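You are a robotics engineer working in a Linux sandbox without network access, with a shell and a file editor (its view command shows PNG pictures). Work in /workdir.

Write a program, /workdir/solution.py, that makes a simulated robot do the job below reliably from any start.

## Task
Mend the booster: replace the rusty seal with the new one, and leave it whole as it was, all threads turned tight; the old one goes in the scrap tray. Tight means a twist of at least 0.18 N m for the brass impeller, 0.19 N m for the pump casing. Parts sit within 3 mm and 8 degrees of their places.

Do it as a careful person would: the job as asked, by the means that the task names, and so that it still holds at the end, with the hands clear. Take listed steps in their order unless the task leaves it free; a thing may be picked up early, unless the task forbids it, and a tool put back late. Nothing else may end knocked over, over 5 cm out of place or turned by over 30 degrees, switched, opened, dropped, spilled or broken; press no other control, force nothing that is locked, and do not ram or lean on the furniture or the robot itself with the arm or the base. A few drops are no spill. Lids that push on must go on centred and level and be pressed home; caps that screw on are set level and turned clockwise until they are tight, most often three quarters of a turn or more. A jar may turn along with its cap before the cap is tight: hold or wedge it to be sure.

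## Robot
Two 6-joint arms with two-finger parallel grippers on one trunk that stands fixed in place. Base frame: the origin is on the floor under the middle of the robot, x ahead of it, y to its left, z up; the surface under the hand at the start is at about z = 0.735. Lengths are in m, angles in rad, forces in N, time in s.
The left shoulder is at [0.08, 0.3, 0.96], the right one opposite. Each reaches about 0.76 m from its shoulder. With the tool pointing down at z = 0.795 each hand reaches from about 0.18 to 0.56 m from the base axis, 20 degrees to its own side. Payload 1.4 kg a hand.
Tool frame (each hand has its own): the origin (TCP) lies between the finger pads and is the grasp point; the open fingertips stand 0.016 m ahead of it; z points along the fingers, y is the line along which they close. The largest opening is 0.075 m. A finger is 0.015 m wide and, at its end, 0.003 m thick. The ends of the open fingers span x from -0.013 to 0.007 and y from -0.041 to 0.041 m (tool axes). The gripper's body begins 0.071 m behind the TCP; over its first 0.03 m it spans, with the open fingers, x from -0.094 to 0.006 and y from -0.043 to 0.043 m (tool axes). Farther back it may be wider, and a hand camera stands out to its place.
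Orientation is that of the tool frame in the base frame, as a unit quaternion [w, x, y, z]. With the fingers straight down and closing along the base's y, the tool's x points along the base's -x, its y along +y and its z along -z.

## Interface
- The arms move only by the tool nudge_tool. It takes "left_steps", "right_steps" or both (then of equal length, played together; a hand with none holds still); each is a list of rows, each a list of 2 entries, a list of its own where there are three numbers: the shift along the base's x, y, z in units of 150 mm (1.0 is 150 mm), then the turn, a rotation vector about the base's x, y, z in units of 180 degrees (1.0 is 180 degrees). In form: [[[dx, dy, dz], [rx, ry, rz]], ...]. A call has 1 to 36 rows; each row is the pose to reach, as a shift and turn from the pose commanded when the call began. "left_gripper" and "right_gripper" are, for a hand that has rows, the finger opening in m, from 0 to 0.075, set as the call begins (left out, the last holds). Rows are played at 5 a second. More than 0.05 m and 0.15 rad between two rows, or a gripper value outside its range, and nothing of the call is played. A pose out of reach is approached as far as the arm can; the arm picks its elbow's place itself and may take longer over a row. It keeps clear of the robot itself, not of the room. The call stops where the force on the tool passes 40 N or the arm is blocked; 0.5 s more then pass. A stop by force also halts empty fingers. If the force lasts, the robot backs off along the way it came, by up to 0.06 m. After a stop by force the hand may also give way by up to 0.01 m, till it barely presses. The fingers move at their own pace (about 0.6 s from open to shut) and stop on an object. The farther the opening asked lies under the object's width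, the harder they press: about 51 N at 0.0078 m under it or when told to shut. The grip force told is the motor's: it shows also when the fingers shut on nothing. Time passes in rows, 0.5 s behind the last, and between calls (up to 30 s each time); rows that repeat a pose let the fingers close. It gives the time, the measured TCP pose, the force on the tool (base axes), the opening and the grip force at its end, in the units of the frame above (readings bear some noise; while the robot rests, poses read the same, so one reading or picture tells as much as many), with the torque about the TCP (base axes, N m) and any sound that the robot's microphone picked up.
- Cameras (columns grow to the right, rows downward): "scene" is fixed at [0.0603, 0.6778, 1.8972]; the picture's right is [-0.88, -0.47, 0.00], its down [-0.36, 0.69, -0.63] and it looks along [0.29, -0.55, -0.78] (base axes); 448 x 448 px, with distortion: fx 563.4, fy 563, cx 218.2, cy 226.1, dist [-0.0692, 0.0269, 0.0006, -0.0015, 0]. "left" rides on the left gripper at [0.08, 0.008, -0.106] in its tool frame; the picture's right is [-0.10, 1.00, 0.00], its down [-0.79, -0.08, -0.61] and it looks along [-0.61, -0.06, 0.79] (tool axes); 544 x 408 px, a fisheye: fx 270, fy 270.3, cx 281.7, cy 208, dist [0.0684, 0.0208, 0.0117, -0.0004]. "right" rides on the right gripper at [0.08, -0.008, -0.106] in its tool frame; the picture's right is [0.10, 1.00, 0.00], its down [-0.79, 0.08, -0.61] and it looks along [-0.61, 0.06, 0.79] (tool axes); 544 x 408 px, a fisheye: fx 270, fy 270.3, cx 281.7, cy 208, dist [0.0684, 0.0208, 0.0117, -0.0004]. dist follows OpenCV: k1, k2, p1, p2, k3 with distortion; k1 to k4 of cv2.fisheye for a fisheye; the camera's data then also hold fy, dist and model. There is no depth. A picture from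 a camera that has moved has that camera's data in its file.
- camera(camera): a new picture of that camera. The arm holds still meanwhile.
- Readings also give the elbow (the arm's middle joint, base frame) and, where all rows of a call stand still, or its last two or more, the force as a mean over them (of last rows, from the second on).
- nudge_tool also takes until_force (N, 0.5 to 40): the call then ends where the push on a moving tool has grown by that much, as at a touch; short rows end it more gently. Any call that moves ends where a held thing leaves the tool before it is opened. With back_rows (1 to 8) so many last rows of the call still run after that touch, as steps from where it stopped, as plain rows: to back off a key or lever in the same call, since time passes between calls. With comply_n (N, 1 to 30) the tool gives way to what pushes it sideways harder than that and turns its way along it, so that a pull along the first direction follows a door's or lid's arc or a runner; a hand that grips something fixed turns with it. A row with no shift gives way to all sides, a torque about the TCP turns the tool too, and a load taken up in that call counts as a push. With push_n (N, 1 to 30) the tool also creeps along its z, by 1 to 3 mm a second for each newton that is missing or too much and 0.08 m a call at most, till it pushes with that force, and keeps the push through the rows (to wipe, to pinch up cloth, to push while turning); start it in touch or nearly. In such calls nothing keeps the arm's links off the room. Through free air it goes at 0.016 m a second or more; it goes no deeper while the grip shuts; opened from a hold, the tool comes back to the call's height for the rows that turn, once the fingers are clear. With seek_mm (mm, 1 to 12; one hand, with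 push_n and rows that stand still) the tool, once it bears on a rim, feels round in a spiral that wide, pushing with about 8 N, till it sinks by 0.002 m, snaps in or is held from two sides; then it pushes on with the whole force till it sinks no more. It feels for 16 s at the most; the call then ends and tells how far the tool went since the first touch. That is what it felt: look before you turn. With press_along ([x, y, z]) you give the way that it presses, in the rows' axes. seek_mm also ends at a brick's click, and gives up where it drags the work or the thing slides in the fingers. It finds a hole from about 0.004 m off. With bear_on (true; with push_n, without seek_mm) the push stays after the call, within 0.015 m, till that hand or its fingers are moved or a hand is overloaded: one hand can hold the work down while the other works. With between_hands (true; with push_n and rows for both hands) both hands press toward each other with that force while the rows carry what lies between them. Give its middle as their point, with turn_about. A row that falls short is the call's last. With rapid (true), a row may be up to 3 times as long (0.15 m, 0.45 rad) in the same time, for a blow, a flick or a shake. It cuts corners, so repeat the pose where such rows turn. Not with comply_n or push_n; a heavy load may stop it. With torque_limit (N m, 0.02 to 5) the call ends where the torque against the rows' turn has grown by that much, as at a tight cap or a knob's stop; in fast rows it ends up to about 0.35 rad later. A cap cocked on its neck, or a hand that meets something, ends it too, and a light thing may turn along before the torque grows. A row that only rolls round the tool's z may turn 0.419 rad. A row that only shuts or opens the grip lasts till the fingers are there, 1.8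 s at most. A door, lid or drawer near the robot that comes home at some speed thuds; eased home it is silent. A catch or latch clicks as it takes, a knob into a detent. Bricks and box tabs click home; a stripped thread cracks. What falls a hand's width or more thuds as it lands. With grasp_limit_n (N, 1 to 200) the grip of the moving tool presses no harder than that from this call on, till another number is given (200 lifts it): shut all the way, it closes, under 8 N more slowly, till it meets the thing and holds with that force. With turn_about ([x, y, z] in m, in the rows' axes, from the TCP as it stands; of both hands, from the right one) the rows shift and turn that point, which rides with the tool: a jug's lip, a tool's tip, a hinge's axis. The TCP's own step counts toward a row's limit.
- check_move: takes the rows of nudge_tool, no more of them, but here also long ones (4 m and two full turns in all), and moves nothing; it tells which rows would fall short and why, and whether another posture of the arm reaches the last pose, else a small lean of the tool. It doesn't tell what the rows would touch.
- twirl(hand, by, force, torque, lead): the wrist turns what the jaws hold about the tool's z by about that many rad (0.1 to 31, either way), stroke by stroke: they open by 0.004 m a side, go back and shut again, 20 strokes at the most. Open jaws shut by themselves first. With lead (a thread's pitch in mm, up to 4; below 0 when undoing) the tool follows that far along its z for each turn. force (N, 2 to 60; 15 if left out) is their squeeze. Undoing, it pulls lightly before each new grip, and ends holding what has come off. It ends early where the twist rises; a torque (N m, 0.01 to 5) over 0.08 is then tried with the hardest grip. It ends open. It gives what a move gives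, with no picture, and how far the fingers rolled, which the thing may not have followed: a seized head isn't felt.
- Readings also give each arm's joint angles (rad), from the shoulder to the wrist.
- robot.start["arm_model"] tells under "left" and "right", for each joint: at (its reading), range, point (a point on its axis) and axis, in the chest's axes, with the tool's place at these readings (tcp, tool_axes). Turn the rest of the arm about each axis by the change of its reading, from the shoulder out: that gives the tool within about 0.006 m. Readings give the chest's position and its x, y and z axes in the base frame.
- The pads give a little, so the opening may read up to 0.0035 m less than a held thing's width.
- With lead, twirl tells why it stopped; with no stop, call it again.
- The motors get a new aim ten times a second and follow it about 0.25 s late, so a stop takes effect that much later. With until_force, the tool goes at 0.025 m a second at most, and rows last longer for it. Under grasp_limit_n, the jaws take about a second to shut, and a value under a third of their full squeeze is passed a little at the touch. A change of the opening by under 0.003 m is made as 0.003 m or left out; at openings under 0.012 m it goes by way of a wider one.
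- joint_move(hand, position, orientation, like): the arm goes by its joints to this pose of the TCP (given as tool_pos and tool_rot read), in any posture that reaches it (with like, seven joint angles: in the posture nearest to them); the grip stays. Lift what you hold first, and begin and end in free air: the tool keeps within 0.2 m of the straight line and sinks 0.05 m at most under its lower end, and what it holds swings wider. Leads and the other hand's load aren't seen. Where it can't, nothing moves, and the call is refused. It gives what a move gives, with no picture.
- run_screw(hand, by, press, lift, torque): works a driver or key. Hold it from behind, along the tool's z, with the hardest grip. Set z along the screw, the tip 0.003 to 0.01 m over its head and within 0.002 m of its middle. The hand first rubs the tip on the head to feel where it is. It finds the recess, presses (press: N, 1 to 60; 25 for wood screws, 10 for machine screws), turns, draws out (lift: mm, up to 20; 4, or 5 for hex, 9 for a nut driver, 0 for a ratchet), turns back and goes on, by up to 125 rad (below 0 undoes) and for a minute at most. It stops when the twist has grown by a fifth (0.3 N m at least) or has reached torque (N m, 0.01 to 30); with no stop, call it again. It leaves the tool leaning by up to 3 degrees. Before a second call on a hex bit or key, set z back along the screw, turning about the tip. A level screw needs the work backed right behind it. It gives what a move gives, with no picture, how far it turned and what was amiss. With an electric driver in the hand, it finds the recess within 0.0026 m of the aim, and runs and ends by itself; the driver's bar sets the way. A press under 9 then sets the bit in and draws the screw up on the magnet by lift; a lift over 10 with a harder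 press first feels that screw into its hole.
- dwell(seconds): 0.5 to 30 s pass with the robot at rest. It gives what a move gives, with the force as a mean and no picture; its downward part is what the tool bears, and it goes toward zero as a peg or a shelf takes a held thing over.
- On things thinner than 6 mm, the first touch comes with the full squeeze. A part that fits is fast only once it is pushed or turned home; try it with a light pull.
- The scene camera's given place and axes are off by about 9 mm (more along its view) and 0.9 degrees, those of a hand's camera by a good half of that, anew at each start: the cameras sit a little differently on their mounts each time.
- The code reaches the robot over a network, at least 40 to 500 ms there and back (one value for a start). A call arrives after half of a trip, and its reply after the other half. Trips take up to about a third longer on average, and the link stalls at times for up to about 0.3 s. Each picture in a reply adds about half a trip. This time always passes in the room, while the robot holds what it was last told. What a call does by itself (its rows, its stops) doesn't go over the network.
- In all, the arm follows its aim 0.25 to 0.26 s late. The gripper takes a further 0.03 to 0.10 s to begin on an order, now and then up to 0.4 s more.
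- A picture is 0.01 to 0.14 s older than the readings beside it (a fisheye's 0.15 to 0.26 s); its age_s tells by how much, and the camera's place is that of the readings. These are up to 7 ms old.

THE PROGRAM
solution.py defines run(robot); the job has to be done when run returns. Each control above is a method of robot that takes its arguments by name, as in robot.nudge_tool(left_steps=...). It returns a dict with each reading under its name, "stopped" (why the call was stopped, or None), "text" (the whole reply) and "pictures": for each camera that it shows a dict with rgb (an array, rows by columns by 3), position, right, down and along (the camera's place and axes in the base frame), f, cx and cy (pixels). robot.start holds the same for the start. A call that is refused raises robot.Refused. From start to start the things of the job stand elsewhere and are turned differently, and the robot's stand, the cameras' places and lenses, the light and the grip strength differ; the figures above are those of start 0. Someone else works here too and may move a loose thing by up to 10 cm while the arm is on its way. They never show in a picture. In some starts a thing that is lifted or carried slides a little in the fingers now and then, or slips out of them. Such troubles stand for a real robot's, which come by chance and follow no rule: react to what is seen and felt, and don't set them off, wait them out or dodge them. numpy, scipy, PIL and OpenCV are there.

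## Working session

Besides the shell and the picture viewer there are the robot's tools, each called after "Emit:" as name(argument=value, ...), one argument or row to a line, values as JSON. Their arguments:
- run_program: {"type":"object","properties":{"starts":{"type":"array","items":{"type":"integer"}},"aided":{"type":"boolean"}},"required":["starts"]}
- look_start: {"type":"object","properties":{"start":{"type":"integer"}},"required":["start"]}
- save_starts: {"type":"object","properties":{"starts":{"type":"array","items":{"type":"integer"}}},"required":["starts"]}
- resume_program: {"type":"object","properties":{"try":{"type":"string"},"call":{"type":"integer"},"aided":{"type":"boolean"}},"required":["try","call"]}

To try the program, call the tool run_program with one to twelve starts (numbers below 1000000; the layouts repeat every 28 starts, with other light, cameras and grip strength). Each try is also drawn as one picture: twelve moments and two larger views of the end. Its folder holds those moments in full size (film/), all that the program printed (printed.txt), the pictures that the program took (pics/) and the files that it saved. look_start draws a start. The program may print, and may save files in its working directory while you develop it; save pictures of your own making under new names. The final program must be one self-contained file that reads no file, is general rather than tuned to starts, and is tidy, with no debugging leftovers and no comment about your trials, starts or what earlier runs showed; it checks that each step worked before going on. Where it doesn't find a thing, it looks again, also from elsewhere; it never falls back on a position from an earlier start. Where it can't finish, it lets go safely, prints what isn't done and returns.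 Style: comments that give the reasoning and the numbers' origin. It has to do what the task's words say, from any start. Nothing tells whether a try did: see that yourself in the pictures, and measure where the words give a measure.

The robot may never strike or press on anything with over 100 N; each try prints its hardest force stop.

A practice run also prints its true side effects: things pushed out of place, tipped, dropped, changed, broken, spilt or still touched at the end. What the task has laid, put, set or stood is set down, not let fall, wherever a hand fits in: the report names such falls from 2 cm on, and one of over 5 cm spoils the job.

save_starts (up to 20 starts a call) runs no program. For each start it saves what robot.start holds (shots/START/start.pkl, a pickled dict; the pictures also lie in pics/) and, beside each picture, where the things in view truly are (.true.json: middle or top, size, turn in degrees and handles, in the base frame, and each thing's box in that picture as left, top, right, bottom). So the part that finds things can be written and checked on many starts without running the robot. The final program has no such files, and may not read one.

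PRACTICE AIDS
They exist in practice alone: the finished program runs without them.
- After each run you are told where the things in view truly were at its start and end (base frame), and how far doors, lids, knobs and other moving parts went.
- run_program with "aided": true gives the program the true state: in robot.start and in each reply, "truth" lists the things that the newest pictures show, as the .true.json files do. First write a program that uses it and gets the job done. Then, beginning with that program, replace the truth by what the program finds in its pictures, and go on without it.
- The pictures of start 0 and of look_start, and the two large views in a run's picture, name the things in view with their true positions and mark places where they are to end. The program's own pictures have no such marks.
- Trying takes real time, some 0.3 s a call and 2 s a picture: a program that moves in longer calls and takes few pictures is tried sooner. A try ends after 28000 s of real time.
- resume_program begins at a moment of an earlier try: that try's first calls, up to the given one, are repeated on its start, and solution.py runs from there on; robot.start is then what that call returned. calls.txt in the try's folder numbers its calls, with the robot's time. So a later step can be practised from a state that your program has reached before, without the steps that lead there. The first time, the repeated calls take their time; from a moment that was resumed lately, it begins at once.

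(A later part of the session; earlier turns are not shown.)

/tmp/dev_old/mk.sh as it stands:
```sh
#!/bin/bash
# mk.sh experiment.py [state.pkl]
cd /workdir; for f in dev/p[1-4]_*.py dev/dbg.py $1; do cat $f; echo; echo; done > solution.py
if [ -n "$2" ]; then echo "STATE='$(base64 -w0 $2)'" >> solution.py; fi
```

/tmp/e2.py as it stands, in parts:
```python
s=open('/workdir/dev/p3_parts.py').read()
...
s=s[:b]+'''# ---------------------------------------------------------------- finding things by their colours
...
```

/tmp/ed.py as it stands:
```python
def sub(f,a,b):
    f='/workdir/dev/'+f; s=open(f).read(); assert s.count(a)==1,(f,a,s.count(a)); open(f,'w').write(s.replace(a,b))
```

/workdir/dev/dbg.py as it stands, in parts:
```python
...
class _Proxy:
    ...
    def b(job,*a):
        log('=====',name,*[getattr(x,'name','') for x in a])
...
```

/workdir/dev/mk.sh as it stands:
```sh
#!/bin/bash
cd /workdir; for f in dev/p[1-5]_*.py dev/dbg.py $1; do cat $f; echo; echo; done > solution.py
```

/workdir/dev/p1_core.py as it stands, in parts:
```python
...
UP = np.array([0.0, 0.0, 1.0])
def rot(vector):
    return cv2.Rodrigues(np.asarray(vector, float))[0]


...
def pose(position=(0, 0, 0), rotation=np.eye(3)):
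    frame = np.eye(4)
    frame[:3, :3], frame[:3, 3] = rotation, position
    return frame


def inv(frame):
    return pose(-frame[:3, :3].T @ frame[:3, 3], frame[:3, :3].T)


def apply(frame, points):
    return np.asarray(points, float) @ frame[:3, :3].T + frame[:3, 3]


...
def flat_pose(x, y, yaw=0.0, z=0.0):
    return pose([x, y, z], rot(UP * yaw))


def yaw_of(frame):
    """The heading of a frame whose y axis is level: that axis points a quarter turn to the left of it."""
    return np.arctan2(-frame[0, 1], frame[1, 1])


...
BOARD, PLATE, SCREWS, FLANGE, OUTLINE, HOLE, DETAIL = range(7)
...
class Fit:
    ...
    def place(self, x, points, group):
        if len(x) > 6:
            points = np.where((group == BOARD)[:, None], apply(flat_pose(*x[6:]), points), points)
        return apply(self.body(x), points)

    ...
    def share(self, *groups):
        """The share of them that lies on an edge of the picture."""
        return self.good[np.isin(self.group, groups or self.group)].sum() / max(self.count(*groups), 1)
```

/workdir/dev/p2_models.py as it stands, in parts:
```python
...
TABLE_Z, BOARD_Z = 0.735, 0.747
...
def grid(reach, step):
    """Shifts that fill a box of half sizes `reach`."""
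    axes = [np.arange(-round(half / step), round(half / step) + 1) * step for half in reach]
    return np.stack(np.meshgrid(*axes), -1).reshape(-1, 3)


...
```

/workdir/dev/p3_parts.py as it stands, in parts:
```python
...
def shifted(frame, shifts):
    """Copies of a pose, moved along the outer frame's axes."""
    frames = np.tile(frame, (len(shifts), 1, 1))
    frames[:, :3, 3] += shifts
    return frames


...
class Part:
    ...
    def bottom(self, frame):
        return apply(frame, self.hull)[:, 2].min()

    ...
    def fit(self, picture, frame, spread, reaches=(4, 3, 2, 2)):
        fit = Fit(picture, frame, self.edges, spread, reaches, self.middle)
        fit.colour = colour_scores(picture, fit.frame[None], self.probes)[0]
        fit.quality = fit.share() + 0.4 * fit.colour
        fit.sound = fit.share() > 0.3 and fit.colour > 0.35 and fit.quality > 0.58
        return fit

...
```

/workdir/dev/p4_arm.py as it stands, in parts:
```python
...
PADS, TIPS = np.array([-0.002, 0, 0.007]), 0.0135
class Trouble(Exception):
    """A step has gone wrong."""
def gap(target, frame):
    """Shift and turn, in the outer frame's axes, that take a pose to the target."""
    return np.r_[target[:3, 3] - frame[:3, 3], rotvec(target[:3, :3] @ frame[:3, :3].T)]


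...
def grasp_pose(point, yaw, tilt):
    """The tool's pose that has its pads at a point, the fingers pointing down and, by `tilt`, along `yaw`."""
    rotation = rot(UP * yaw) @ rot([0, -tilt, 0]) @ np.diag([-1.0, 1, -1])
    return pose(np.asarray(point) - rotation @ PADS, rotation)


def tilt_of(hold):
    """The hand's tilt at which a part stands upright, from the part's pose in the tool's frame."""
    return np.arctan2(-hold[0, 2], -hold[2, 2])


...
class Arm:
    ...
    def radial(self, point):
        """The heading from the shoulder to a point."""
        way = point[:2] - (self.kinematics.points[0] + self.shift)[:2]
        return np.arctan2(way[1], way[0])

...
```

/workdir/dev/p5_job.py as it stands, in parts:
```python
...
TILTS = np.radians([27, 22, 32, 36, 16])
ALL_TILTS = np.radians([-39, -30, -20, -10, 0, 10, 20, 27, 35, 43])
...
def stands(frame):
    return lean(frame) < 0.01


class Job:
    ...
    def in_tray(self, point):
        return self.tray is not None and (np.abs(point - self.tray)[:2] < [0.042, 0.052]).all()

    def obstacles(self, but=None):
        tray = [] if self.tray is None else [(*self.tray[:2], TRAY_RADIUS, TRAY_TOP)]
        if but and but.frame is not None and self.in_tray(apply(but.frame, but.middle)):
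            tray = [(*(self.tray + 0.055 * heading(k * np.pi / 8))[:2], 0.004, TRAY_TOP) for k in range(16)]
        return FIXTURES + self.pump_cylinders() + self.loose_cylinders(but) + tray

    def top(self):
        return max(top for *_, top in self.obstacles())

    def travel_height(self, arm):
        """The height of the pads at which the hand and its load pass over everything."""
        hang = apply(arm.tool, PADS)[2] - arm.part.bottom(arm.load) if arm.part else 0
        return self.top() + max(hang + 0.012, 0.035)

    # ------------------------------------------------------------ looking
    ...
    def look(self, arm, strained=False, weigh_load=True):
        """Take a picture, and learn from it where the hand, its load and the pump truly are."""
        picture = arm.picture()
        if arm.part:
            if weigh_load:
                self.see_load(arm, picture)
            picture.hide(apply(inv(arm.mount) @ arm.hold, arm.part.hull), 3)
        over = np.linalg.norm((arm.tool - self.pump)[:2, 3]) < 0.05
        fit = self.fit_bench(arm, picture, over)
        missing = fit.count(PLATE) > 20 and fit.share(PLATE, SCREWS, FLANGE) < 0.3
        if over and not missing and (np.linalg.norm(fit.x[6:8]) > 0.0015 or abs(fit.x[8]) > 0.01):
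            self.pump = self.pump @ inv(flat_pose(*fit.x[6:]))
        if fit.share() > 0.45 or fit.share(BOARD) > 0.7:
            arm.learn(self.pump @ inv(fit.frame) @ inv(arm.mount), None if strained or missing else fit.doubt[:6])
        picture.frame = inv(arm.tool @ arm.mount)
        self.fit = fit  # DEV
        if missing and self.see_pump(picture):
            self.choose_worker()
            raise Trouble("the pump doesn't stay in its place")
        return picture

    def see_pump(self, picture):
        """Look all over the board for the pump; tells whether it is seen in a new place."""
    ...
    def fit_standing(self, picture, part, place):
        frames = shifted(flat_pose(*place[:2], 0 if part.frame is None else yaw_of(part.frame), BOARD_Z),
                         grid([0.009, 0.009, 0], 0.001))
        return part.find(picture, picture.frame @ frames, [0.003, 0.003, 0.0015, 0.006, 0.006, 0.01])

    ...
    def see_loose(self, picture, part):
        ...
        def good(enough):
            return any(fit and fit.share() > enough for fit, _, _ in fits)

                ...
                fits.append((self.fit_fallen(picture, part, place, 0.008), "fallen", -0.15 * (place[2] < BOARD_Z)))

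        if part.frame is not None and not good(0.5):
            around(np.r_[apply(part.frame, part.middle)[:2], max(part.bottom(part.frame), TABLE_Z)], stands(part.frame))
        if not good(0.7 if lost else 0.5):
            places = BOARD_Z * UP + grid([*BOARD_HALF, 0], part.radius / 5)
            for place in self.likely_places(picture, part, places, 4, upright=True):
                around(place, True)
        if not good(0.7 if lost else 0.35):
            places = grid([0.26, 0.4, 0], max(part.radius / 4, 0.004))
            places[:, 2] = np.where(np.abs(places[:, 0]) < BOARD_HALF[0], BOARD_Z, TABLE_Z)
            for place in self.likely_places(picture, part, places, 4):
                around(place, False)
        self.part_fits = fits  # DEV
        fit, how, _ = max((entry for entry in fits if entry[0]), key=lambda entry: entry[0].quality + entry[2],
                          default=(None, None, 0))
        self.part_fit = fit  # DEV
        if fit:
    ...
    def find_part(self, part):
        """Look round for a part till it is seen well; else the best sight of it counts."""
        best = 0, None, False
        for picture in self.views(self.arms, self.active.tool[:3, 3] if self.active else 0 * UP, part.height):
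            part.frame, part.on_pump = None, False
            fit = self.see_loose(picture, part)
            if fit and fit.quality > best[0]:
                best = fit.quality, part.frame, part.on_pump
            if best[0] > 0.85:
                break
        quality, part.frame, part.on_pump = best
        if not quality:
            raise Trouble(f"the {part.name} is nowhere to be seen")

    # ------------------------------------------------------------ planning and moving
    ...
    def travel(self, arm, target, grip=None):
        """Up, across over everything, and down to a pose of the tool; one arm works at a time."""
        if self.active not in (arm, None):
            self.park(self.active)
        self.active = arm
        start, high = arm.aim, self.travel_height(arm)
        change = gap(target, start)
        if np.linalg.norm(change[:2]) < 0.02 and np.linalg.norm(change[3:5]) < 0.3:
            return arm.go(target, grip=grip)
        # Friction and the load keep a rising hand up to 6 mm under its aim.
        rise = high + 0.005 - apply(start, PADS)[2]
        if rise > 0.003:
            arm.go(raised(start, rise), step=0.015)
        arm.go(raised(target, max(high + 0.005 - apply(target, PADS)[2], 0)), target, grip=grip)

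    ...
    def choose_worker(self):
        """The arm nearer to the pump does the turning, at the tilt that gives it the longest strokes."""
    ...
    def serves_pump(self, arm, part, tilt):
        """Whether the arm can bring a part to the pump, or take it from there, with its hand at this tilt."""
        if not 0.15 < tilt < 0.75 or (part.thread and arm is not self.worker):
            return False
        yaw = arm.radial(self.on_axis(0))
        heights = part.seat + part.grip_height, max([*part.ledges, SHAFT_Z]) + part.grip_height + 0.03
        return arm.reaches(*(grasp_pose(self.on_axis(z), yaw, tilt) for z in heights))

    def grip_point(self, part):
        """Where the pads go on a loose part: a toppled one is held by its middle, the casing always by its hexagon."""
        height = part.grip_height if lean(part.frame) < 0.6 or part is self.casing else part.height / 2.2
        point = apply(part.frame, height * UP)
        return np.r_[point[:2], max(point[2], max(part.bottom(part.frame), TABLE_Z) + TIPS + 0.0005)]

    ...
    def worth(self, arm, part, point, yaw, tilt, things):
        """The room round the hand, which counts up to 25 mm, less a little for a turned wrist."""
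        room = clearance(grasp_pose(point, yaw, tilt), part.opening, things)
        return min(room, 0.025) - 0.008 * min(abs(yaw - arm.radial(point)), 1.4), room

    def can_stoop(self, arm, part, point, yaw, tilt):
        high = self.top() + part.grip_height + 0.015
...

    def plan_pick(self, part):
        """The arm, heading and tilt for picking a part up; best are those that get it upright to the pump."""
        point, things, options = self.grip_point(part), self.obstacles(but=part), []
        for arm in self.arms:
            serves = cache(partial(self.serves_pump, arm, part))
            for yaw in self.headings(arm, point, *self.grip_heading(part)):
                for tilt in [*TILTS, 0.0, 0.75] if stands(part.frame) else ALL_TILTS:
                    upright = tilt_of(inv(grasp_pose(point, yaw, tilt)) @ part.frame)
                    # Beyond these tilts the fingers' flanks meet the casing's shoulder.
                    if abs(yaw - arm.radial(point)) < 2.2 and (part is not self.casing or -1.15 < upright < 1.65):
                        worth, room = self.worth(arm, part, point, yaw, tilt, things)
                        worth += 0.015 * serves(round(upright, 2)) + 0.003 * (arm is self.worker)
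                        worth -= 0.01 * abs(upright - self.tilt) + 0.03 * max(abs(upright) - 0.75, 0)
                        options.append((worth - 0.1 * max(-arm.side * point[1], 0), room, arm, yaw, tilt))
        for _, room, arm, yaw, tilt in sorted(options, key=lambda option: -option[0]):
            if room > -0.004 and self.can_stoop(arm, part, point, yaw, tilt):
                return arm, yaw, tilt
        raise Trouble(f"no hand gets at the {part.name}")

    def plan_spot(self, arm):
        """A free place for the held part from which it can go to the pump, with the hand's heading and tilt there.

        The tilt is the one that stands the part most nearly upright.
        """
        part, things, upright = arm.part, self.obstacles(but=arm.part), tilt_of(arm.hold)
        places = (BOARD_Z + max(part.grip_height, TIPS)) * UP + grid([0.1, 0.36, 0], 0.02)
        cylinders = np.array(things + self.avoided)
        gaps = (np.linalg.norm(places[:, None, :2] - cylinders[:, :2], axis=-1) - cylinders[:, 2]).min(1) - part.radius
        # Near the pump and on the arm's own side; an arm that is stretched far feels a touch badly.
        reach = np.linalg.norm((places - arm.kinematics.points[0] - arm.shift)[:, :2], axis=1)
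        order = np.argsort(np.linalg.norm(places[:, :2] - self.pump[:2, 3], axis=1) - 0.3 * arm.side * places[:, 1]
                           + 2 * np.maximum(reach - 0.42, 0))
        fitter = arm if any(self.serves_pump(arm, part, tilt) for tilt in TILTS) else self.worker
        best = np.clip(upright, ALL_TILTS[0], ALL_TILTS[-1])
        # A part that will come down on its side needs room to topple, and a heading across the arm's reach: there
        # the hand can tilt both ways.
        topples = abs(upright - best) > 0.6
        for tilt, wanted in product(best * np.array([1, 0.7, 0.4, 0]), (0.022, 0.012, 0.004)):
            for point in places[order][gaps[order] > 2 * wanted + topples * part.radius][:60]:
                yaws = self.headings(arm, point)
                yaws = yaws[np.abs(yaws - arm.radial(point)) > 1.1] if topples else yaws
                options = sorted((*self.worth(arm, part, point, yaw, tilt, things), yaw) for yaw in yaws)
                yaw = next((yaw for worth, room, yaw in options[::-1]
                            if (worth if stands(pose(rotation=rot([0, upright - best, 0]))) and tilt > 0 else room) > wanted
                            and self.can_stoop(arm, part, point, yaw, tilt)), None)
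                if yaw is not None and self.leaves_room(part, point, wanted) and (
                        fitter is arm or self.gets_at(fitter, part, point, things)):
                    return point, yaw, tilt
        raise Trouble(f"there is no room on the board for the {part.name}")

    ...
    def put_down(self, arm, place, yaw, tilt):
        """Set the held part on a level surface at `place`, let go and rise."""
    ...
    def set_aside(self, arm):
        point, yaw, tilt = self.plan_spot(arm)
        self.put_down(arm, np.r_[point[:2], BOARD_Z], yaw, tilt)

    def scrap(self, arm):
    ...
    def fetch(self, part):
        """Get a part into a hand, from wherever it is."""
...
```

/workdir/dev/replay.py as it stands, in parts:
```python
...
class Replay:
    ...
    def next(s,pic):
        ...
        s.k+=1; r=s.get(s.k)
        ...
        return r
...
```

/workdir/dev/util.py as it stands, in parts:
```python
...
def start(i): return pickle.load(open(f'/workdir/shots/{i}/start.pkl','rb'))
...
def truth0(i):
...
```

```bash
        arm, (first, last) = self.worker, self.window
        # Views from across the window teach the joints' offsets, on which the strokes' roundness depends.
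        for yaw in (last, (first + last) / 2, first) if part is self.casing else (first,):
            picture = self.hover(arm, part, yaw, self.tilt)
        if part is self.casing:
            yaw += (yaw_of(self.see_hexagon(picture, pose(self.on_axis(part.level())))) - yaw) % (np.pi / 3)
            self.hover(arm, part, yaw, self.tilt)
        # A part that has been handled before may come free at any time.
        due = -np.inf if part.handled else part.thread - 1.0
        self.grip_on_pump(arm, part, part.level(), yaw, self.tilt)
        if part.undone > due and self.comes_free(arm):
            return arm
        for _ in range(int(part.thread) + 8):
            # The first degrees of a thread can bind against the way back; a light pull or a turn forward frees them.
            binds = self.swing(arm, last - yaw_of(arm.tool), 0.1, torque_limit=1.0)
            if binds:
                arm.relax()
            if (binds or part.undone > due) and self.comes_free(arm):
                return arm
            if binds:
                self.regrip(arm, last)
                self.swing(arm, -0.6, 0.04, torque_limit=0.3)
            self.regrip(arm, first)
        raise Trouble(f"the {part.name} doesn't come off its thread")

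    def pull_off(self, part):
        """Grip a part that only sits on the pump. The old seal goes best with the hand on the tray's side."""
        arms = sorted(self.arms, key=lambda arm: -arm.side * self.tray[1] if part is self.rusty else arm is not self.worker)
        for arm, tilt in product(arms, (self.tilt, *TILTS)):
            if self.serves_pump(arm, part, tilt):
                yaw = arm.radial(self.on_axis(0))
                self.hover(arm, part, yaw, tilt)
                z = self.height_on_pump(self.hover(arm, part, yaw, tilt), part)
                self.grip_on_pump(arm, part, z if part.handled and z and z > part.seat + 0.004 else part.seat, yaw, tilt)
                return arm
        raise Trouble(f"the {part.name} is out of reach")

    def lift_out(self, arm):
        """Draw the held part up along the axis, turning the hand back to where the arm reaches highest."""
        part = arm.part
        part.on_pump = False
        start, back = arm.load, arm.radial(self.on_axis(0)) - yaw_of(arm.load)
        rise = self.top() + 0.015 - start[2, 3]
        arm.go(*(flat_pose(*self.on_axis(0)[:2], yaw_of(start) + back * max(2 * share - 1, 0), start[2, 3] + rise * share)
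                 @ inv(arm.hold) for share in np.linspace(0.1, 1, 10)), step=0.004)
        self.look(arm)
        if arm.load[2, 3] < self.top() - 0.002:
            raise Trouble(f"the {part.name} hasn't come off")

    def check_hold(self, arm):
        """A part that has slid or swung far in the fingers is better set down and gripped anew."""
        part = arm.part
        pads = apply(inv(arm.hold), PADS)
        if not self.serves_pump(arm, part, tilt_of(arm.hold)) or abs(pads[2] - max(part.grip_height, TIPS)) > 0.009:
            raise Trouble(f"the {part.name} doesn't stay as it is gripped")

    def insert(self, arm):
        """Lower the held part along the pump's axis until it rests on its seat or on the start of its thread."""
        part, yaw = arm.part, arm.radial(self.on_axis(0))
        part.undone = part.thread

        def centred(z, tap=(0, 0)):
            return flat_pose(*self.on_axis(0)[:2], yaw, z) @ flat_pose(*np.multiply(tap, 0.001))

        self.travel(arm, centred(max(self.top(), part.ledges[0]) + 0.013) @ inv(arm.hold))
        self.look(arm)
        self.check_hold(arm)
        arm.settle(centred(max(self.top(), part.ledges[0]) + 0.011), 0.0007)
        for ledge in part.ledges:
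            for tap in TAPS:
                arm.lower(centred(ledge + 0.006, tap), 0.003)
                self.look(arm)
                if arm.lower(centred(ledge - 0.004, tap), 0.002, 0.0006):
                    break
                self.look(arm, strained=True)
                if arm.load[2, 3] < ledge - 0.0025:
                    break
                self.learn_depth(arm, ledge)
                arm.go(centred(ledge + 0.014, tap) @ inv(arm.hold), step=0.005)
                self.check_hold(arm)
            else:
                raise Trouble(f"the {part.name} doesn't go on")
        arm.lower(centred(part.level() - 0.004), 0.003, guided=True)
        # Down in its seat the part's lower edge is hidden, so the hand's height has to tell.
        self.look(arm, strained=True, weigh_load=False)
        if arm.load[2, 3] > part.level() + 0.004:
            raise Trouble(f"the {part.name} doesn't go home")
        part.on_pump = True

    def learn_depth(self, arm, ledge):
        """A part that bears on a ledge is at a known height, which tells its distance from the camera."""
        eye = (arm.tool @ arm.mount)[:3, 3]
        ratio = (ledge - eye[2]) / (arm.load[2, 3] - eye[2])
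        if abs(arm.load[2, 3] - ledge) < 0.002 and lean(arm.load) < 0.06:
            arm.part.depth *= ratio
            arm.hold[:3, 3] = arm.mount[:3, 3] + ratio * (arm.hold - arm.mount)[:3, 3]

    def tighten(self, arm):
        """Turn on by single degrees until the twist is enough; False if the part just turns along."""
        start = yaw_of(arm.tool)
        for _ in range(30):
            lag = wrap(yaw_of(arm.tool) - yaw_of(arm.aim))
            if arm.twist > TIGHT and lag > 0.05:
                return True
            if yaw_of(arm.tool) < self.window[0] - 0.04 or (start - yaw_of(arm.tool) > 0.1 and lag < 0.03):
                break
            self.swing(arm, -0.022, 0.011)
        return False

    def stroke(self, arm):
        """Turn clockwise to the window's end; tells whether the part got tight on the way."""
        for _ in range(12):
            left = yaw_of(arm.tool) - self.window[0]
            if left < 0.06:
                break
            # A stop comes a third of a second late, so the last 50 degrees are turned slowly.
            free = arm.part.undone - 0.9
            angle, step = (min(left, free), 0.07) if free > 0.1 else (min(left, 0.6), 0.02)
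            stop = self.swing(arm, -angle, step, torque_limit=0.3)
            if (stop or wrap(yaw_of(arm.tool) - yaw_of(arm.aim)) > 0.05) and self.tighten(arm):
                return True
        return False

    def screw_on(self, arm):
        part = arm.part
        # The flat impeller may lie askew in the fingers; let go on its shaft, it settles level.
        if part is self.impeller:
            self.regrip(arm, self.window[1])
        for count in range(int(part.thread) + 8):
            if self.stroke(arm):
                arm.relax()
                if part.undone > 2.5:
                    raise Trouble(f"the {part.name} jams on its thread")
                part.undone = 0.0
                return
            if count == 0 and self.comes_free(arm):
                raise Trouble(f"the {part.name} doesn't take its thread")
            self.regrip(arm, self.window[1])
        raise Trouble(f"the {part.name} doesn't get tight")

    # ------------------------------------------------------------ the steps

    def fetch(self, part):
        """Get a part into a hand, from wherever it is."""
        for _ in range(6):
            if part.frame is None and not part.on_pump:
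                self.find_part(part)
            if part.on_pump:
                arm = self.unscrew(part) if part.thread else self.pull_off(part)
                self.lift_out(arm)
                return arm
            arm = self.pick(part)
            if arm:
                return arm
        raise Trouble(f"the {part.name} can't be gripped")

    def take_off(self, part):
        arm = self.fetch(part)
        if part is not self.rusty:
            self.set_aside(arm)
        elif not self.scrap(arm):
            raise Trouble("the tray is out of reach")

    def put_on(self, part):
        arm = self.fetch(part)
        self.check_hold(arm)
        self.insert(arm)
        if part.thread:
            self.screw_on(arm)
        self.release(arm)
        z = self.height_on_pump(self.look(arm), part)
        if z and z > part.seat + 0.005:
            raise Trouble(f"the {part.name} stands proud of its seat")

    def withdraw(self, part):
        """Leave what was under way so that the hand ends empty and above everything."""
        arm = self.active
        if arm is None:
            return
        arm.relax()
        if arm.part and not part.on_pump and not self.comes_free(arm):
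            part.on_pump = True
        if part.on_pump or not arm.part:
            arm.let_go(max(part.opening, arm.width))
        # A part that is lost may lie on top of the pump.
        rise = self.travel_height(arm) + (0 if arm.part else 0.03) - apply(arm.tool, PADS)[2]
        arm.go(raised(arm.tool, max(rise, 0.01)), step=0.008)
        if arm.part:
            self.look(arm)
            self.set_aside(arm)

    def attempt(self, step, part):
        """Do a step; after any trouble, draw back, see how things lie, and begin it anew."""
        failure = None
        for _ in range(10):
            try:
                if failure:
                    self.withdraw(part)
                return step(part)
            except Trouble as trouble:
                failure = trouble
                self.note(trouble)  # DEV
        raise failure

    def note(self, trouble):  # DEV
        pass  # DEV

    def survey(self):
        for arm in self.arms:
            picture = self.get_bearings(arm)
            if arm is self.left:
                self.see_loose(picture, self.new)
            else:
                self.see_tray(picture)
            self.park(arm)
        if self.new.frame is None:
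            self.find_part(self.new)
        if self.tray is None:
            self.find_tray(self.arms)
        self.choose_worker()

    def mend(self):
        self.survey()
        for part in (self.casing, self.diffuser, self.impeller, self.rusty):
            self.attempt(self.take_off, part)
        for part in (self.new, self.impeller, self.diffuser, self.casing):
            self.attempt(self.put_on, part)
        self.park(self.active)


def run(robot):
    job = Job(robot)
    try:
        job.mend()
    except Trouble as trouble:
        print("Not done:", trouble)
E
cat > /tmp/e4.py <<'E'
exec(open('/tmp/ed.py').read())
sub('p1_core.py','from functools import partial\n','from functools import cache, partial\nfrom itertools import product\n')
sub('p3_parts.py','''class Part:''','''def find_motor(picture, frame, places):
    """At which of these places in a frame the pump's blue motor stands, if at any."""
    scores = colour_scores(picture, frame @ shifted(np.eye(4), places), MOTOR_PROBES)
    return places[scores >= 0.95 * scores.max()].mean(0) if scores.max() > 0.4 else None


class Part:''')
sub('p3_parts.py','''        self.frame, self.on_pump, self.undone = None, True, 0.0
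''','''        self.frame, self.on_pump, self.undone, self.handled = None, True, 0.0, False
''')
sub('dbg.py',"def _look(j,r,pre,arm,strained=False):","def _look(j,r,pre,arm,**k):")
sub('dbg.py',"lambda j,arm,strained=False:arm.tool)","lambda j,arm,**k:arm.tool)")
s=open('/workdir/dev/dbg.py').read()
a=s.index("_wrap(Job,'see_standing'"); b=s.index("_wrap(Job,'see_tray'")
s=s[:a]+'''_wrap(Job,'see_loose',lambda j,r,pre,p,part:log('loose',part.name,_pf(j),'ON PUMP' if part.on_pump else '',*([mm(apply(part.frame,part.middle)),'lean',dg(lean(part.frame)),dg(yaw_of(part.frame)),_truth(part,part.frame)] if part.frame is not None else []),[(h[:4],round(float(f.share()),2),round(float(f.quality),2)) for f,h,_ in j.part_fits if f]))
_wrap(Job,'height_on_pump',lambda j,r,pre,p,part:log('on_pump',part.name,_pf(j),*([mm(r-part.seat),_truth(part,pose(j.on_axis(r)))] if r else ['NONE'])))
'''+s[b:]
s=s.replace("log('spot',mm(r[0]),dg(r[1]))","log('spot',mm(r[0]),dg(r[1:]))").replace("mm(apply(arm.tool,PADS)-place)","mm(apply(arm.tool,PADS)-place[:3,3])")
s=s.replace("'made',dg(r[0]),","'undone',dg(arm.part.undone),").replace("'lift_out','search')","'lift_out','find_part','withdraw')")
s=s.replace("('pump','tray','tilt','window')","('pump','tray','tilt','window','avoided')").replace("('frame','on_pump','undone','depth','quality')","('frame','on_pump','undone','depth','quality','handled')")
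a=s.index("def _slip"); b=s.index("_run=run")
s=s[:a]+'''def _note(j,t): log('TROUBLE',t); _keep(j); _where()
for _n in ('take_off','put_on'): _wrap(Job,_n,None,_keep)
Job.note=_note
_wrap(Job,'find_part',_where)
'''+s[b:]
s=s.replace("('SLIP','TRUTH','TIGHT','STOP st','BLOCKED')","('TROUBLE','TIGHT T','STOP st')")
s=s.replace("_where(); log('END'); print(","_where(); print(_LOG[-1][:300]); log('END'); print(")
open('/workdir/dev/dbg.py','w').write(s)
E
python3 /tmp/e4.py; ./mk.sh; python3 -c "
import ast;ast.parse(open('/workdir/solution.py').read())"; python3 -m pyflakes ../solution.py 2>&1 | head
```

```text
python3.13: No module named pyflakes
```

```bash
cd /workdir/dev; cat > /tmp/e5.py <<'E'
exec(open('/tmp/ed.py').read())
f='p5_job.py'
sub(f,"        if not good(0.7 if lost else 0.35):\n","        if part.handled and not good(0.7 if lost else 0.35):\n")
sub(f,'''        if not quality:
            raise''','''        if not quality:
            part.handled = True
            raise''')
sub(f,'''    def grip_point(self, part):''','''    def fitter(self, arm, part):
        """The arm that takes a part to where it belongs: this one, if it can."""
        if part is self.rusty:
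            return self.left if self.tray[1] > 0 else self.right
        return arm if any(self.serves_pump(arm, part, tilt) for tilt in TILTS) else self.worker

    def grip_point(self, part):''')
sub(f,'''                        worth += 0.015 * serves(round(upright, 2)) + 0.003 * (arm is self.worker)
''','''                        delivers = fits and (part is self.rusty or serves(round(upright, 2)))
                        worth += 0.015 * delivers + 0.003 * (arm is self.worker)
''')
sub(f,'''            serves = cache(partial(self.serves_pump, arm, part))
''','''            fits, serves = self.fitter(arm, part) is arm, cache(partial(self.serves_pump, arm, part))
''')
sub(f,'''        fitter = arm if any(self.serves_pump(arm, part, tilt) for tilt in TILTS) else self.worker
        best = np.clip(upright, ALL_TILTS[0], ALL_TILTS[-1])
''','''        fitter, best = self.fitter(arm, part), np.clip(upright, ALL_TILTS[0], ALL_TILTS[-1])
''')
sub(f,'''                options = sorted((*self.worth(arm, part, point, yaw, tilt, things), yaw) for yaw in yaws)
                yaw = next((yaw for worth, room, yaw in options[::-1]
                            if (worth if stands(pose(rotation=rot([0, upright - best, 0]))) and tilt > 0 else room) > wanted
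                            and self.can_stoop(arm, part, point, yaw, tilt)), None)
''','''                options = sorted((self.worth(arm, part, point, yaw, tilt, things)[0], yaw) for yaw in yaws)
                yaw = next((yaw for worth, yaw in options[::-1]
                            if worth > wanted and self.can_stoop(arm, part, point, yaw, tilt)), None)
''')
sub(f,'''        arms = sorted(self.arms, key=lambda arm: -arm.side * self.tray[1] if part is self.rusty else arm is not self.worker)
''','''        arms = sorted(self.arms, key=lambda arm: arm is not self.fitter(self.worker, part))
''')
sub(f,'''        frames = shifted(flat_pose(*place[:2], 0 if part.frame is None else yaw_of(part.frame), BOARD_Z),
''','''        level = BOARD_Z if abs(place[2] - BOARD_Z) < 0.005 else place[2]
        frames = shifted(flat_pose(*place[:2], 0 if part.frame is None else yaw_of(part.frame), level),
''')
sub(f,'''        point, yaw, tilt = self.plan_spot(arm)
        self.put_down(arm, np.r_[point[:2], BOARD_Z], yaw, tilt)
''','''        part, (point, yaw, tilt) = arm.part, self.plan_spot(arm)
        self.put_down(arm, np.r_[point[:2], BOARD_Z], yaw, tilt)
        if part.frame is None:
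            self.find_part(part)
''')
sub(f,'''    def travel_height(self, arm):
        """The height of the pads at which the hand and its load pass over everything."""
        hang = apply(arm.tool, PADS)[2] - arm.part.bottom(arm.load) if arm.part else 0
        return self.top() + max(hang + 0.012, 0.035)
''','''    def travel_height(self, arm, turning=False):
        """The height of the pads at which the hand and its load, even while it is turned over, pass everything."""
        below = apply(arm.tool, PADS) - (apply(arm.load, arm.part.hull) if arm.part else apply(arm.tool, [PADS]))
        hang = (np.linalg.norm(below, axis=1) if turning else below[:, 2]).max()
        return self.top() + max(hang + 0.012, 0.035)
''')
sub(f,'''        start, high = arm.aim, self.travel_height(arm)
        change = gap(target, start)
        if np.linalg.norm(change[:2]) < 0.02 and np.linalg.norm(change[3:5]) < 0.3:
''','''        start = arm.aim
        turning = np.linalg.norm((target - start)[2, :3]) > 0.3
        high = self.travel_height(arm, turning)
        if np.linalg.norm((target - start)[:2, 3]) < 0.02 and not turning:
''')
sub(f,'''        if missing and self.see_pump(picture):
            self.choose_worker()
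            raise Trouble("the pump doesn't stay in its place")
''','''        if missing and fit.share(BOARD) > 0.6 and self.see_pump(picture):
            self.choose_worker()
            raise Trouble("the pump doesn't stay in its place")
        if missing and over:
            raise Trouble("the pump isn't where it was")
''')
sub(f,'''        if not self.serves_pump(arm, part, tilt_of(arm.hold)) or abs(pads[2] - max(part.grip_height, TIPS)) > 0.009:
''','''        serves = any(self.serves_pump(arm, part, tilt_of(arm.hold) + slack) for slack in (0, 0.05, -0.05))
        if not serves or abs(pads[2] - max(part.grip_height, TIPS)) > 0.009:
''')
sub(f,'''        if arm.part:
            self.look(arm)
            self.set_aside(arm)
''','''        self.look(arm)
        if arm.part:
            self.set_aside(arm)
''')
sub(f,'''        arm = self.fetch(part)
        if part is not self.rusty:
''','''        if part.frame is None and not part.on_pump:
            self.find_part(part)
        if part is self.rusty and part.frame is not None and self.in_tray(apply(part.frame, part.middle)):
            return
        arm = self.fetch(part)
        if part is not self.rusty:
''')
E
python3 /tmp/e5.py; ./mk.sh; cat > /tmp/plan.py <<'E'
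exec(open('/workdir/dev/env.py').read())
class R:
    def __init__(s,st): s.start=st
for i in range(28):
    T=truth0(i); b=np.r_[T['seal repair kit board']['centre'][:2],0]; j=Job(R(start(i))); t0=time.time()
    for a in j.arms: a.shift=-b
    j.tray=np.r_[(np.array(T['scrap tray']['centre'])-b)[:2],BOARD_Z] if 'scrap tray' in T else np.array([.07,-.255,BOARD_Z])
    j.new.frame=flat_pose(*(np.array(T['new seal']['centre'])-b)[:2],0,BOARD_Z)
    out=f'{i} {b[:2]}'
    try:
        j.choose_worker(); w=j.worker; out+=f' {w.name[0]} t{np.degrees(j.tilt):.0f} w{np.degrees(np.ptp(j.window)):.0f}'
        for p in j.parts[:3]:
            p.on_pump=False; w.part=p; w.hold=inv(grasp_pose(p.grip_height*UP,0,j.tilt)); pt,yaw,tilt=j.plan_spot(w); w.part=None; p.frame=flat_pose(*pt[:2],yaw,BOARD_Z)
            out+=f' | {np.round(pt[:2],2)} {np.degrees(yaw-w.radial(pt)):.0f} {np.degrees(tilt-j.tilt):.0f}'
        out+=' | rusty '+str(any(j.serves_pump(j.right,j.rusty,t) for t in TILTS)); j.rusty.on_pump=False
        for p in (j.new,j.impeller,j.diffuser,j.casing):
            a,yaw,tilt=j.plan_pick(p); pt=j.grip_point(p); room=j.worth(a,p,pt,yaw,tilt,j.obstacles(p))[1]
            out+=f' | {a.name[0]} {np.degrees(yaw-a.radial(pt)):.0f} t{np.degrees(tilt):.0f} r{room*1000:.0f} {"" if j.serves_pump(a,p,tilt) else "NOSERVE"}'; p.frame=None; p.on_pump=True
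    except Trouble as e: out+=' TROUBLE '+str(e)
    print(out,f'{time.time()-t0:.0f}s')
E
python3 /tmp/plan.py
```

```text
0 [0.432 0.   ] r t27 w132 | [-0.06 -0.16] 0 -0 | [-0.08 -0.28] 0 -0 | [ 0.06 -0.12] 46 -0 | rusty True | l 23 t27 r28  | r 46 t27 r22  | r 0 t27 r33  | r 0 t27 r64  1s
1 [ 0.432 -0.05 ] r t27 w132 | [-0.06 -0.16] 0 -0 | [-0.08 -0.28] 0 -0 | [-0.1   0.26] 0 -0 | rusty True | l 0 t27 r29  | l 0 t27 r53 NOSERVE | r 0 t27 r31  | r 0 t27 r67  0s
2 [0.382 0.05 ] l t27 w132 | [0.04 0.16] 0 -0 | [-0.02  0.26] 0 -0 | [-0.1  -0.12] 0 -0 | rusty True | l 69 t16 r16  | l 0 t27 r30  | l 0 t27 r30  | l 0 t27 r66  0s
3 [0.432 0.05 ] l t27 w132 | [0.06 0.16] 0 -0 | [0.02 0.32] 0 -0 | [-0.1   0.26] 0 -0 | rusty True | l 0 t27 r30  | l 0 t27 r45  | l 0 t27 r36  | l 0 t27 r67  0s
4 [0.432 0.   ] r t27 w132 | [-0.06 -0.16] 0 -0 | [-0.08 -0.28] 0 -0 | [ 0.06 -0.12] 46 -0 | rusty True | l -11 t27 r60  | r 46 t27 r22  | r 0 t27 r33  | r 0 t27 r64  1s
5 [ 0.432 -0.1  ] r t27 w132 | [-0.06 -0.16] 0 -0 | [-0.08 -0.28] 0 -0 | [0.   0.14] 0 -0 | rusty True | l 0 t27 r30  | r 0 t22 r27  | r 0 t27 r25  | r 0 t27 r70  0s
6 [ 0.382 -0.05 ] r t27 w132 | [-0.06 -0.16] 0 -0 | [-0.06 -0.32] 0 -0 | [0.02 0.16] -11 -0 | rusty True | l 0 t16 r11  | r -11 t27 r37  | r 0 t27 r41  | r 0 t27 r66  0s
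7 [0.432 0.   ] r t27 w132 | [-0.06 -0.16] 0 -0 | [-0.08 -0.28] 0 -0 | [ 0.06 -0.12] 46 -0 | rusty True | l 0 t27 r48  | r 46 t27 r22  | r 0 t27 r33  | r 0 t27 r64  1s
8 [ 0.332 -0.1  ] r t27 w132 | [0.04 0.16] -11 -0 | [-0.06  0.26] 0 -0 | [ 0.   -0.12] 57 -0 | rusty True | l 0 t22 r25  | r 57 t27 r28  | l -23 t27 r60  | r -11 t27 r35  1s
9 [0.482 0.05 ] l t27 w132 | [0.   0.24] 0 -0 | [-0.1  0.3] 0 -0 | [-0.1  -0.12] 0 -0 | rusty True | l 0 t27 r55  | l 0 t27 r29  | l 0 t27 r40  | l 0 t27 r85  0s
10 [ 0.432 -0.1  ] r t27 w132 | [-0.06 -0.16] 0 -0 | [-0.08 -0.28] 0 -0 | [0.   0.14] 0 -0 | rusty True | l 0 t27 r70  | r 0 t22 r27  | r 0 t27 r25  | r 0 t27 r70  0s
11 [ 0.432 -0.05 ] r t27 w132 | [-0.06 -0.16] 0 -0 | [-0.08 -0.28] 0 -0 | [0.   0.14] 0 -0 | rusty True | l 0 t27 r66  | r -11 t22 r26  | r 0 t27 r31  | r 0 t27 r67  0s
12 [0.482 0.1  ] l t27 w132 | [0.   0.24] 0 -0 | [-0.1  0.3] 0 -0 | [-0.1  -0.12] 0 -0 | rusty True | l 0 t27 r44  | l 0 t27 r28  | l 0 t27 r35  | l 0 t27 r88  0s
13 [0.432 0.   ] r t27 w132 | [-0.06 -0.16] 0 -0 | [-0.08 -0.28] 0 -0 | [ 0.06 -0.12] 46 -0 | rusty True | l -11 t27 r51  | r 46 t27 r22  | r 0 t27 r33  | r 0 t27 r64  1s
14 [ 0.382 -0.05 ] r t27 w132 | [-0.06 -0.16] 0 -0 | [-0.06 -0.32] 0 -0 | [0.04 0.16] -11 -0 | rusty True | l 11 t27 r24  | r -11 t27 r28  | r 0 t27 r41  | r 0 t27 r66  0s
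15 [0.482 0.05 ] l t27 w132 | [-0.08  0.32] 0 -0 | [0.08 0.14] 0 -0 | [-0.1  -0.12] 0 -0 | rusty True | l 0 t27 r31  | l 0 t27 r29  | l 0 t27 r38  | l 0 t27 r58  0s
16 [0.382 0.05 ] l t27 w132 | [0.08 0.16] 0 -0 | [0.   0.26] 0 -0 | [-0.1  -0.12] 0 -0 | rusty True | l 0 t27 r32  | l 0 t27 r30  | l 0 t27 r44  | l 0 t27 r73  0s
17 [0.382 0.05 ] l t27 w132 | [0.08 0.18] 0 -0 | [-0.02  0.24] 0 -0 | [-0.1  -0.12] 0 -0 | rusty True | l 0 t27 r24  | l 0 t27 r30  | l 0 t27 r46  | l 0 t27 r87  0s
18 [0.382 0.05 ] l t27 w132 | [0.04 0.16] 0 -0 | [-0.02  0.26] 0 -0 | [-0.1  -0.12] 0 -0 | rusty True | l -11 t27 r16  | l 0 t27 r30  | l 0 t27 r30  | l 0 t27 r66  0s
19 [ 0.432 -0.05 ] r t27 w132 | [-0.06 -0.16] 0 -0 | [-0.08 -0.28] 0 -0 | [-0.1   0.26] 0 -0 | rusty True | l 0 t27 r37  | l 0 t27 r53 NOSERVE | r 0 t27 r31  | r 0 t27 r67  0s
20 [0.382 0.05 ] l t27 w132 | [0.04 0.16] 0 -0 | [0.   0.28] 0 -0 | [-0.1  -0.12] 0 -0 | rusty True | l -34 t22 r33  | l 0 t27 r30  | l 0 t27 r38  | l 0 t27 r66  0s
21 [ 0.382 -0.05 ] r t27 w132 | [-0.06 -0.16] 0 -0 | [-0.06 -0.32] 0 -0 | [0.02 0.16] -11 -0 | rusty True | l -34 t27 r46  | r -11 t27 r37  | r 0 t27 r41  | r 0 t27 r66  0s
22 [0.432 0.   ] r t27 w132 | [-0.06 -0.16] 0 -0 | [-0.08 -0.28] 0 -0 | [ 0.06 -0.12] 46 -0 | rusty True | l 46 t27 r25  | r 46 t27 r22  | r 0 t27 r33  | r 0 t27 r64  1s
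23 [0.382 0.1  ] l t27 w132 | [0.1  0.14] 0 -0 | [0.04 0.26] 0 -0 | [-0.1  -0.12] 0 -0 | rusty True | l 0 t27 r26  | l 0 t27 r30  | l 0 t27 r45  | l 0 t27 r64  0s
24 [ 0.482 -0.1  ] r t27 w132 | [-0.06 -0.16] 0 -0 | [-0.08 -0.28] 0 -0 | [0.   0.14] -11 -0 | rusty True | l 0 t32 r28  | r 0 t22 r27  | r 0 t27 r26  | r 0 t27 r69  0s
25 [ 0.432 -0.1  ] r t27 w132 | [-0.06 -0.16] 0 -0 | [-0.08 -0.28] 0 -0 | [0.08 0.16] -11 -0 | rusty True | l 0 t27 r37  | r -11 t27 r32  | r 0 t27 r25  | r 0 t27 r70  0s
26 [0.382 0.05 ] l t27 w132 | [0.08 0.16] 0 -0 | [-0.02  0.24] 0 -0 | [-0.1  -0.12] 0 -0 | rusty True | l -11 t27 r24  | l 0 t27 r30  | l 0 t27 r50  | l 0 t27 r73  0s
27 [ 0.432 -0.05 ] r t27 w132 | [-0.06 -0.16] 0 -0 | [-0.08 -0.28] 0 -0 | [-0.1   0.26] 0 -0 | rusty True | l -57 t27 r17  | l 0 t27 r53 NOSERVE | r 0 t27 r31  | r 0 t27 r67  0s
```

```bash
cd /workdir/dev; cat > /tmp/e6.py <<'E'
exec(open('/tmp/ed.py').read())
f='p5_job.py'
sub(f,'''        places = (BOARD_Z + max(part.grip_height, TIPS)) * UP + grid([0.1, 0.36, 0], 0.02)
''','''        fitter, best = self.fitter(arm, part), np.clip(upright, ALL_TILTS[0], ALL_TILTS[-1])
        places = (BOARD_Z + max(part.grip_height, TIPS)) * UP + grid([0.1, 0.36, 0], 0.02)
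        # An arm keeps to its own side of the pump, unless it passes the part to the other one.
        places = places[arm.side * places[:, 1] > (0 if fitter is arm else -0.15)]
''')
sub(f,'''        fitter, best = self.fitter(arm, part), np.clip(upright, ALL_TILTS[0], ALL_TILTS[-1])
        # A part''','''        # A part''')
sub(f,"# Near the pump and on the arm's own side; an arm","# Near the pump is best; an arm")
E
python3 /tmp/e6.py; ./mk.sh; python3 /tmp/plan.py | cut -c1-200
```

```text
0 [0.432 0.   ] r t27 w132 | [-0.06 -0.16] 0 -0 | [-0.08 -0.28] 0 -0 | [ 0.06 -0.12] 46 -0 | rusty True | l 23 t27 r28  | r 46 t27 r22  | r 0 t27 r33  | r 0 t27 r64  0s
1 [ 0.432 -0.05 ] r t27 w132 | [-0.06 -0.16] 0 -0 | [-0.08 -0.28] 0 -0 | [ 0.06 -0.12] 46 -0 | rusty True | l 0 t27 r29  | r 46 t27 r22  | r 0 t27 r31  | r 0 t27 r67  0s
2 [0.382 0.05 ] l t27 w132 | [0.04 0.16] 0 -0 | [-0.02  0.26] 0 -0 | [0.1  0.34] -11 -0 | rusty True | l 69 t16 r16  | l -11 t27 r27  | l 0 t27 r30  | l 0 t27 r66  0s
3 [0.432 0.05 ] l t27 w132 | [0.06 0.16] 0 -0 | [0.02 0.32] 0 -0 | [-0.1   0.26] 0 -0 | rusty True | l 0 t27 r30  | l 0 t27 r45  | l 0 t27 r36  | l 0 t27 r67  0s
4 [0.432 0.   ] r t27 w132 | [-0.06 -0.16] 0 -0 | [-0.08 -0.28] 0 -0 | [ 0.06 -0.12] 46 -0 | rusty True | l -11 t27 r60  | r 46 t27 r22  | r 0 t27 r33  | r 0 t27 r64  0s
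5 [ 0.432 -0.1  ] r t27 w132 | [-0.06 -0.16] 0 -0 | [-0.08 -0.28] 0 -0 | [ 0.06 -0.12] 57 -0 | rusty True | l 0 t27 r30  | r 57 t27 r22  | r 0 t27 r25  | r 0 t27 r70  0s
6 [ 0.382 -0.05 ] r t27 w132 | [-0.06 -0.16] 0 -0 | [-0.06 -0.32] 0 -0 | [ 0.06 -0.12] 46 -0 | rusty True | l 0 t16 r11  | r 46 t27 r22  | r 0 t27 r41  | r 0 t27 r66  0s
7 [0.432 0.   ] r t27 w132 | [-0.06 -0.16] 0 -0 | [-0.08 -0.28] 0 -0 | [ 0.06 -0.12] 46 -0 | rusty True | l 0 t27 r48  | r 46 t27 r22  | r 0 t27 r33  | r 0 t27 r64  0s
8 [ 0.332 -0.1  ] r t27 w132 | [-0.02 -0.14] 0 -0 | [ 0.1 -0.1] 57 -0 | [-0.08 -0.22] 69 -0 | rusty True | l 0 t22 r25  | r 69 t27 r41  | r 0 t16 r17  | r 0 t27 r48  1s
9 [0.482 0.05 ] l t27 w132 | [0.   0.24] 0 -0 | [-0.1  0.3] 0 -0 | [0.1  0.12] 11 -0 | rusty True | l 0 t27 r55  | l 11 t27 r33  | l 0 t27 r40  | l 0 t27 r85  0s
10 [ 0.432 -0.1  ] r t27 w132 | [-0.06 -0.16] 0 -0 | [-0.08 -0.28] 0 -0 | [ 0.06 -0.12] 57 -0 | rusty True | l 0 t27 r70  | r 57 t27 r22  | r 0 t27 r25  | r 0 t27 r70  0s
11 [ 0.432 -0.05 ] r t27 w132 | [-0.06 -0.16] 0 -0 | [-0.08 -0.28] 0 -0 | [ 0.06 -0.12] 46 -0 | rusty True | l 0 t27 r66  | r 46 t27 r22  | r 0 t27 r31  | r 0 t27 r67  0s
12 [0.482 0.1  ] l t27 w132 | [0.   0.24] 0 -0 | [-0.1  0.3] 0 -0 | [0.08 0.14] 0 -0 | rusty True | l 0 t27 r44  | l 0 t22 r25  | l 0 t27 r35  | l 0 t27 r88  0s
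13 [0.432 0.   ] r t27 w132 | [-0.06 -0.16] 0 -0 | [-0.08 -0.28] 0 -0 | [ 0.06 -0.12] 46 -0 | rusty True | l -11 t27 r51  | r 46 t27 r22  | r 0 t27 r33  | r 0 t27 r64  0s
14 [ 0.382 -0.05 ] r t27 w132 | [-0.06 -0.16] 0 -0 | [-0.06 -0.32] 0 -0 | [ 0.06 -0.12] 46 -0 | rusty True | l 11 t27 r24  | r 46 t27 r22  | r 0 t27 r41  | r 0 t27 r66  0s
15 [0.482 0.05 ] l t27 w132 | [-0.08  0.32] 0 -0 | [0.08 0.14] 0 -0 | [0.08 0.26] 11 -0 | rusty True | l 0 t27 r31  | l 11 t27 r25  | l 0 t27 r38  | l 0 t27 r58  0s
16 [0.382 0.05 ] l t27 w132 | [0.08 0.16] 0 -0 | [0.   0.26] 0 -0 | [0.1  0.34] -11 -0 | rusty True | l 0 t27 r32  | l -11 t27 r29  | l 0 t27 r44  | l 0 t27 r73  0s
17 [0.382 0.05 ] l t27 w132 | [0.08 0.18] 0 -0 | [-0.02  0.24] 0 -0 | [0.06 0.32] -11 -0 | rusty True | l 0 t27 r24  | l 0 t22 r26  | l 0 t27 r46  | l 0 t27 r87  0s
18 [0.382 0.05 ] l t27 w132 | [0.04 0.16] 0 -0 | [-0.02  0.26] 0 -0 | [0.1  0.34] -11 -0 | rusty True | l -11 t27 r16  | l -11 t27 r27  | l 0 t27 r30  | l 0 t27 r66  0s
19 [ 0.432 -0.05 ] r t27 w132 | [-0.06 -0.16] 0 -0 | [-0.08 -0.28] 0 -0 | [ 0.06 -0.12] 46 -0 | rusty True | l 0 t27 r53  | r 46 t27 r22  | r 0 t27 r31  | r 0 t27 r67  0s
20 [0.382 0.05 ] l t27 w132 | [0.04 0.16] 0 -0 | [0.   0.28] 0 -0 | [-0.1  0.1] -11 -0 | rusty True | l -34 t22 r33  | l -11 t27 r34  | l 0 t27 r38  | l 0 t27 r66  0s
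21 [ 0.382 -0.05 ] r t27 w132 | [-0.06 -0.16] 0 -0 | [-0.06 -0.32] 0 -0 | [ 0.06 -0.12] 46 -0 | rusty True | l -34 t27 r46  | r 46 t27 r22  | r 0 t27 r41  | r 0 t27 r66  0s
22 [0.432 0.   ] r t27 w132 | [-0.06 -0.16] 0 -0 | [-0.08 -0.28] 0 -0 | [ 0.06 -0.12] 46 -0 | rusty True | l 46 t27 r25  | r 46 t27 r22  | r 0 t27 r33  | r 0 t27 r64  0s
23 [0.382 0.1  ] l t27 w132 | [0.1  0.14] 0 -0 | [0.04 0.26] 0 -0 | [-0.06  0.28] 0 -0 | rusty True | l 0 t27 r26  | l 0 t27 r44  | l 0 t27 r45  | l 0 t27 r64  0s
24 [ 0.482 -0.1  ] r t27 w132 | [-0.06 -0.16] 0 -0 | [-0.08 -0.28] 0 -0 | [ 0.06 -0.12] 57 -0 | rusty True | l 0 t32 r28  | r 57 t27 r22  | r 0 t27 r26  | r 0 t27 r69  0s
25 [ 0.432 -0.1  ] r t27 w132 | [-0.06 -0.16] 0 -0 | [-0.08 -0.28] 0 -0 | [ 0.06 -0.12] 57 -0 | rusty True | l 0 t27 r37  | r 57 t27 r22  | r 0 t27 r25  | r 0 t27 r70  0s
26 [0.382 0.05 ] l t27 w132 | [0.08 0.16] 0 -0 | [-0.02  0.24] 0 -0 | [0.06 0.32] -11 -0 | rusty True | l -11 t27 r24  | l 0 t22 r26  | l 0 t27 r50  | l 0 t27 r73  0s
27 [ 0.432 -0.05 ] r t27 w132 | [-0.06 -0.16] 0 -0 | [-0.08 -0.28] 0 -0 | [ 0.06 -0.12] 46 -0 | rusty True | l -57 t27 r17  | r 46 t27 r22  | r 0 t27 r31  | r 0 t27 r67  0s
```

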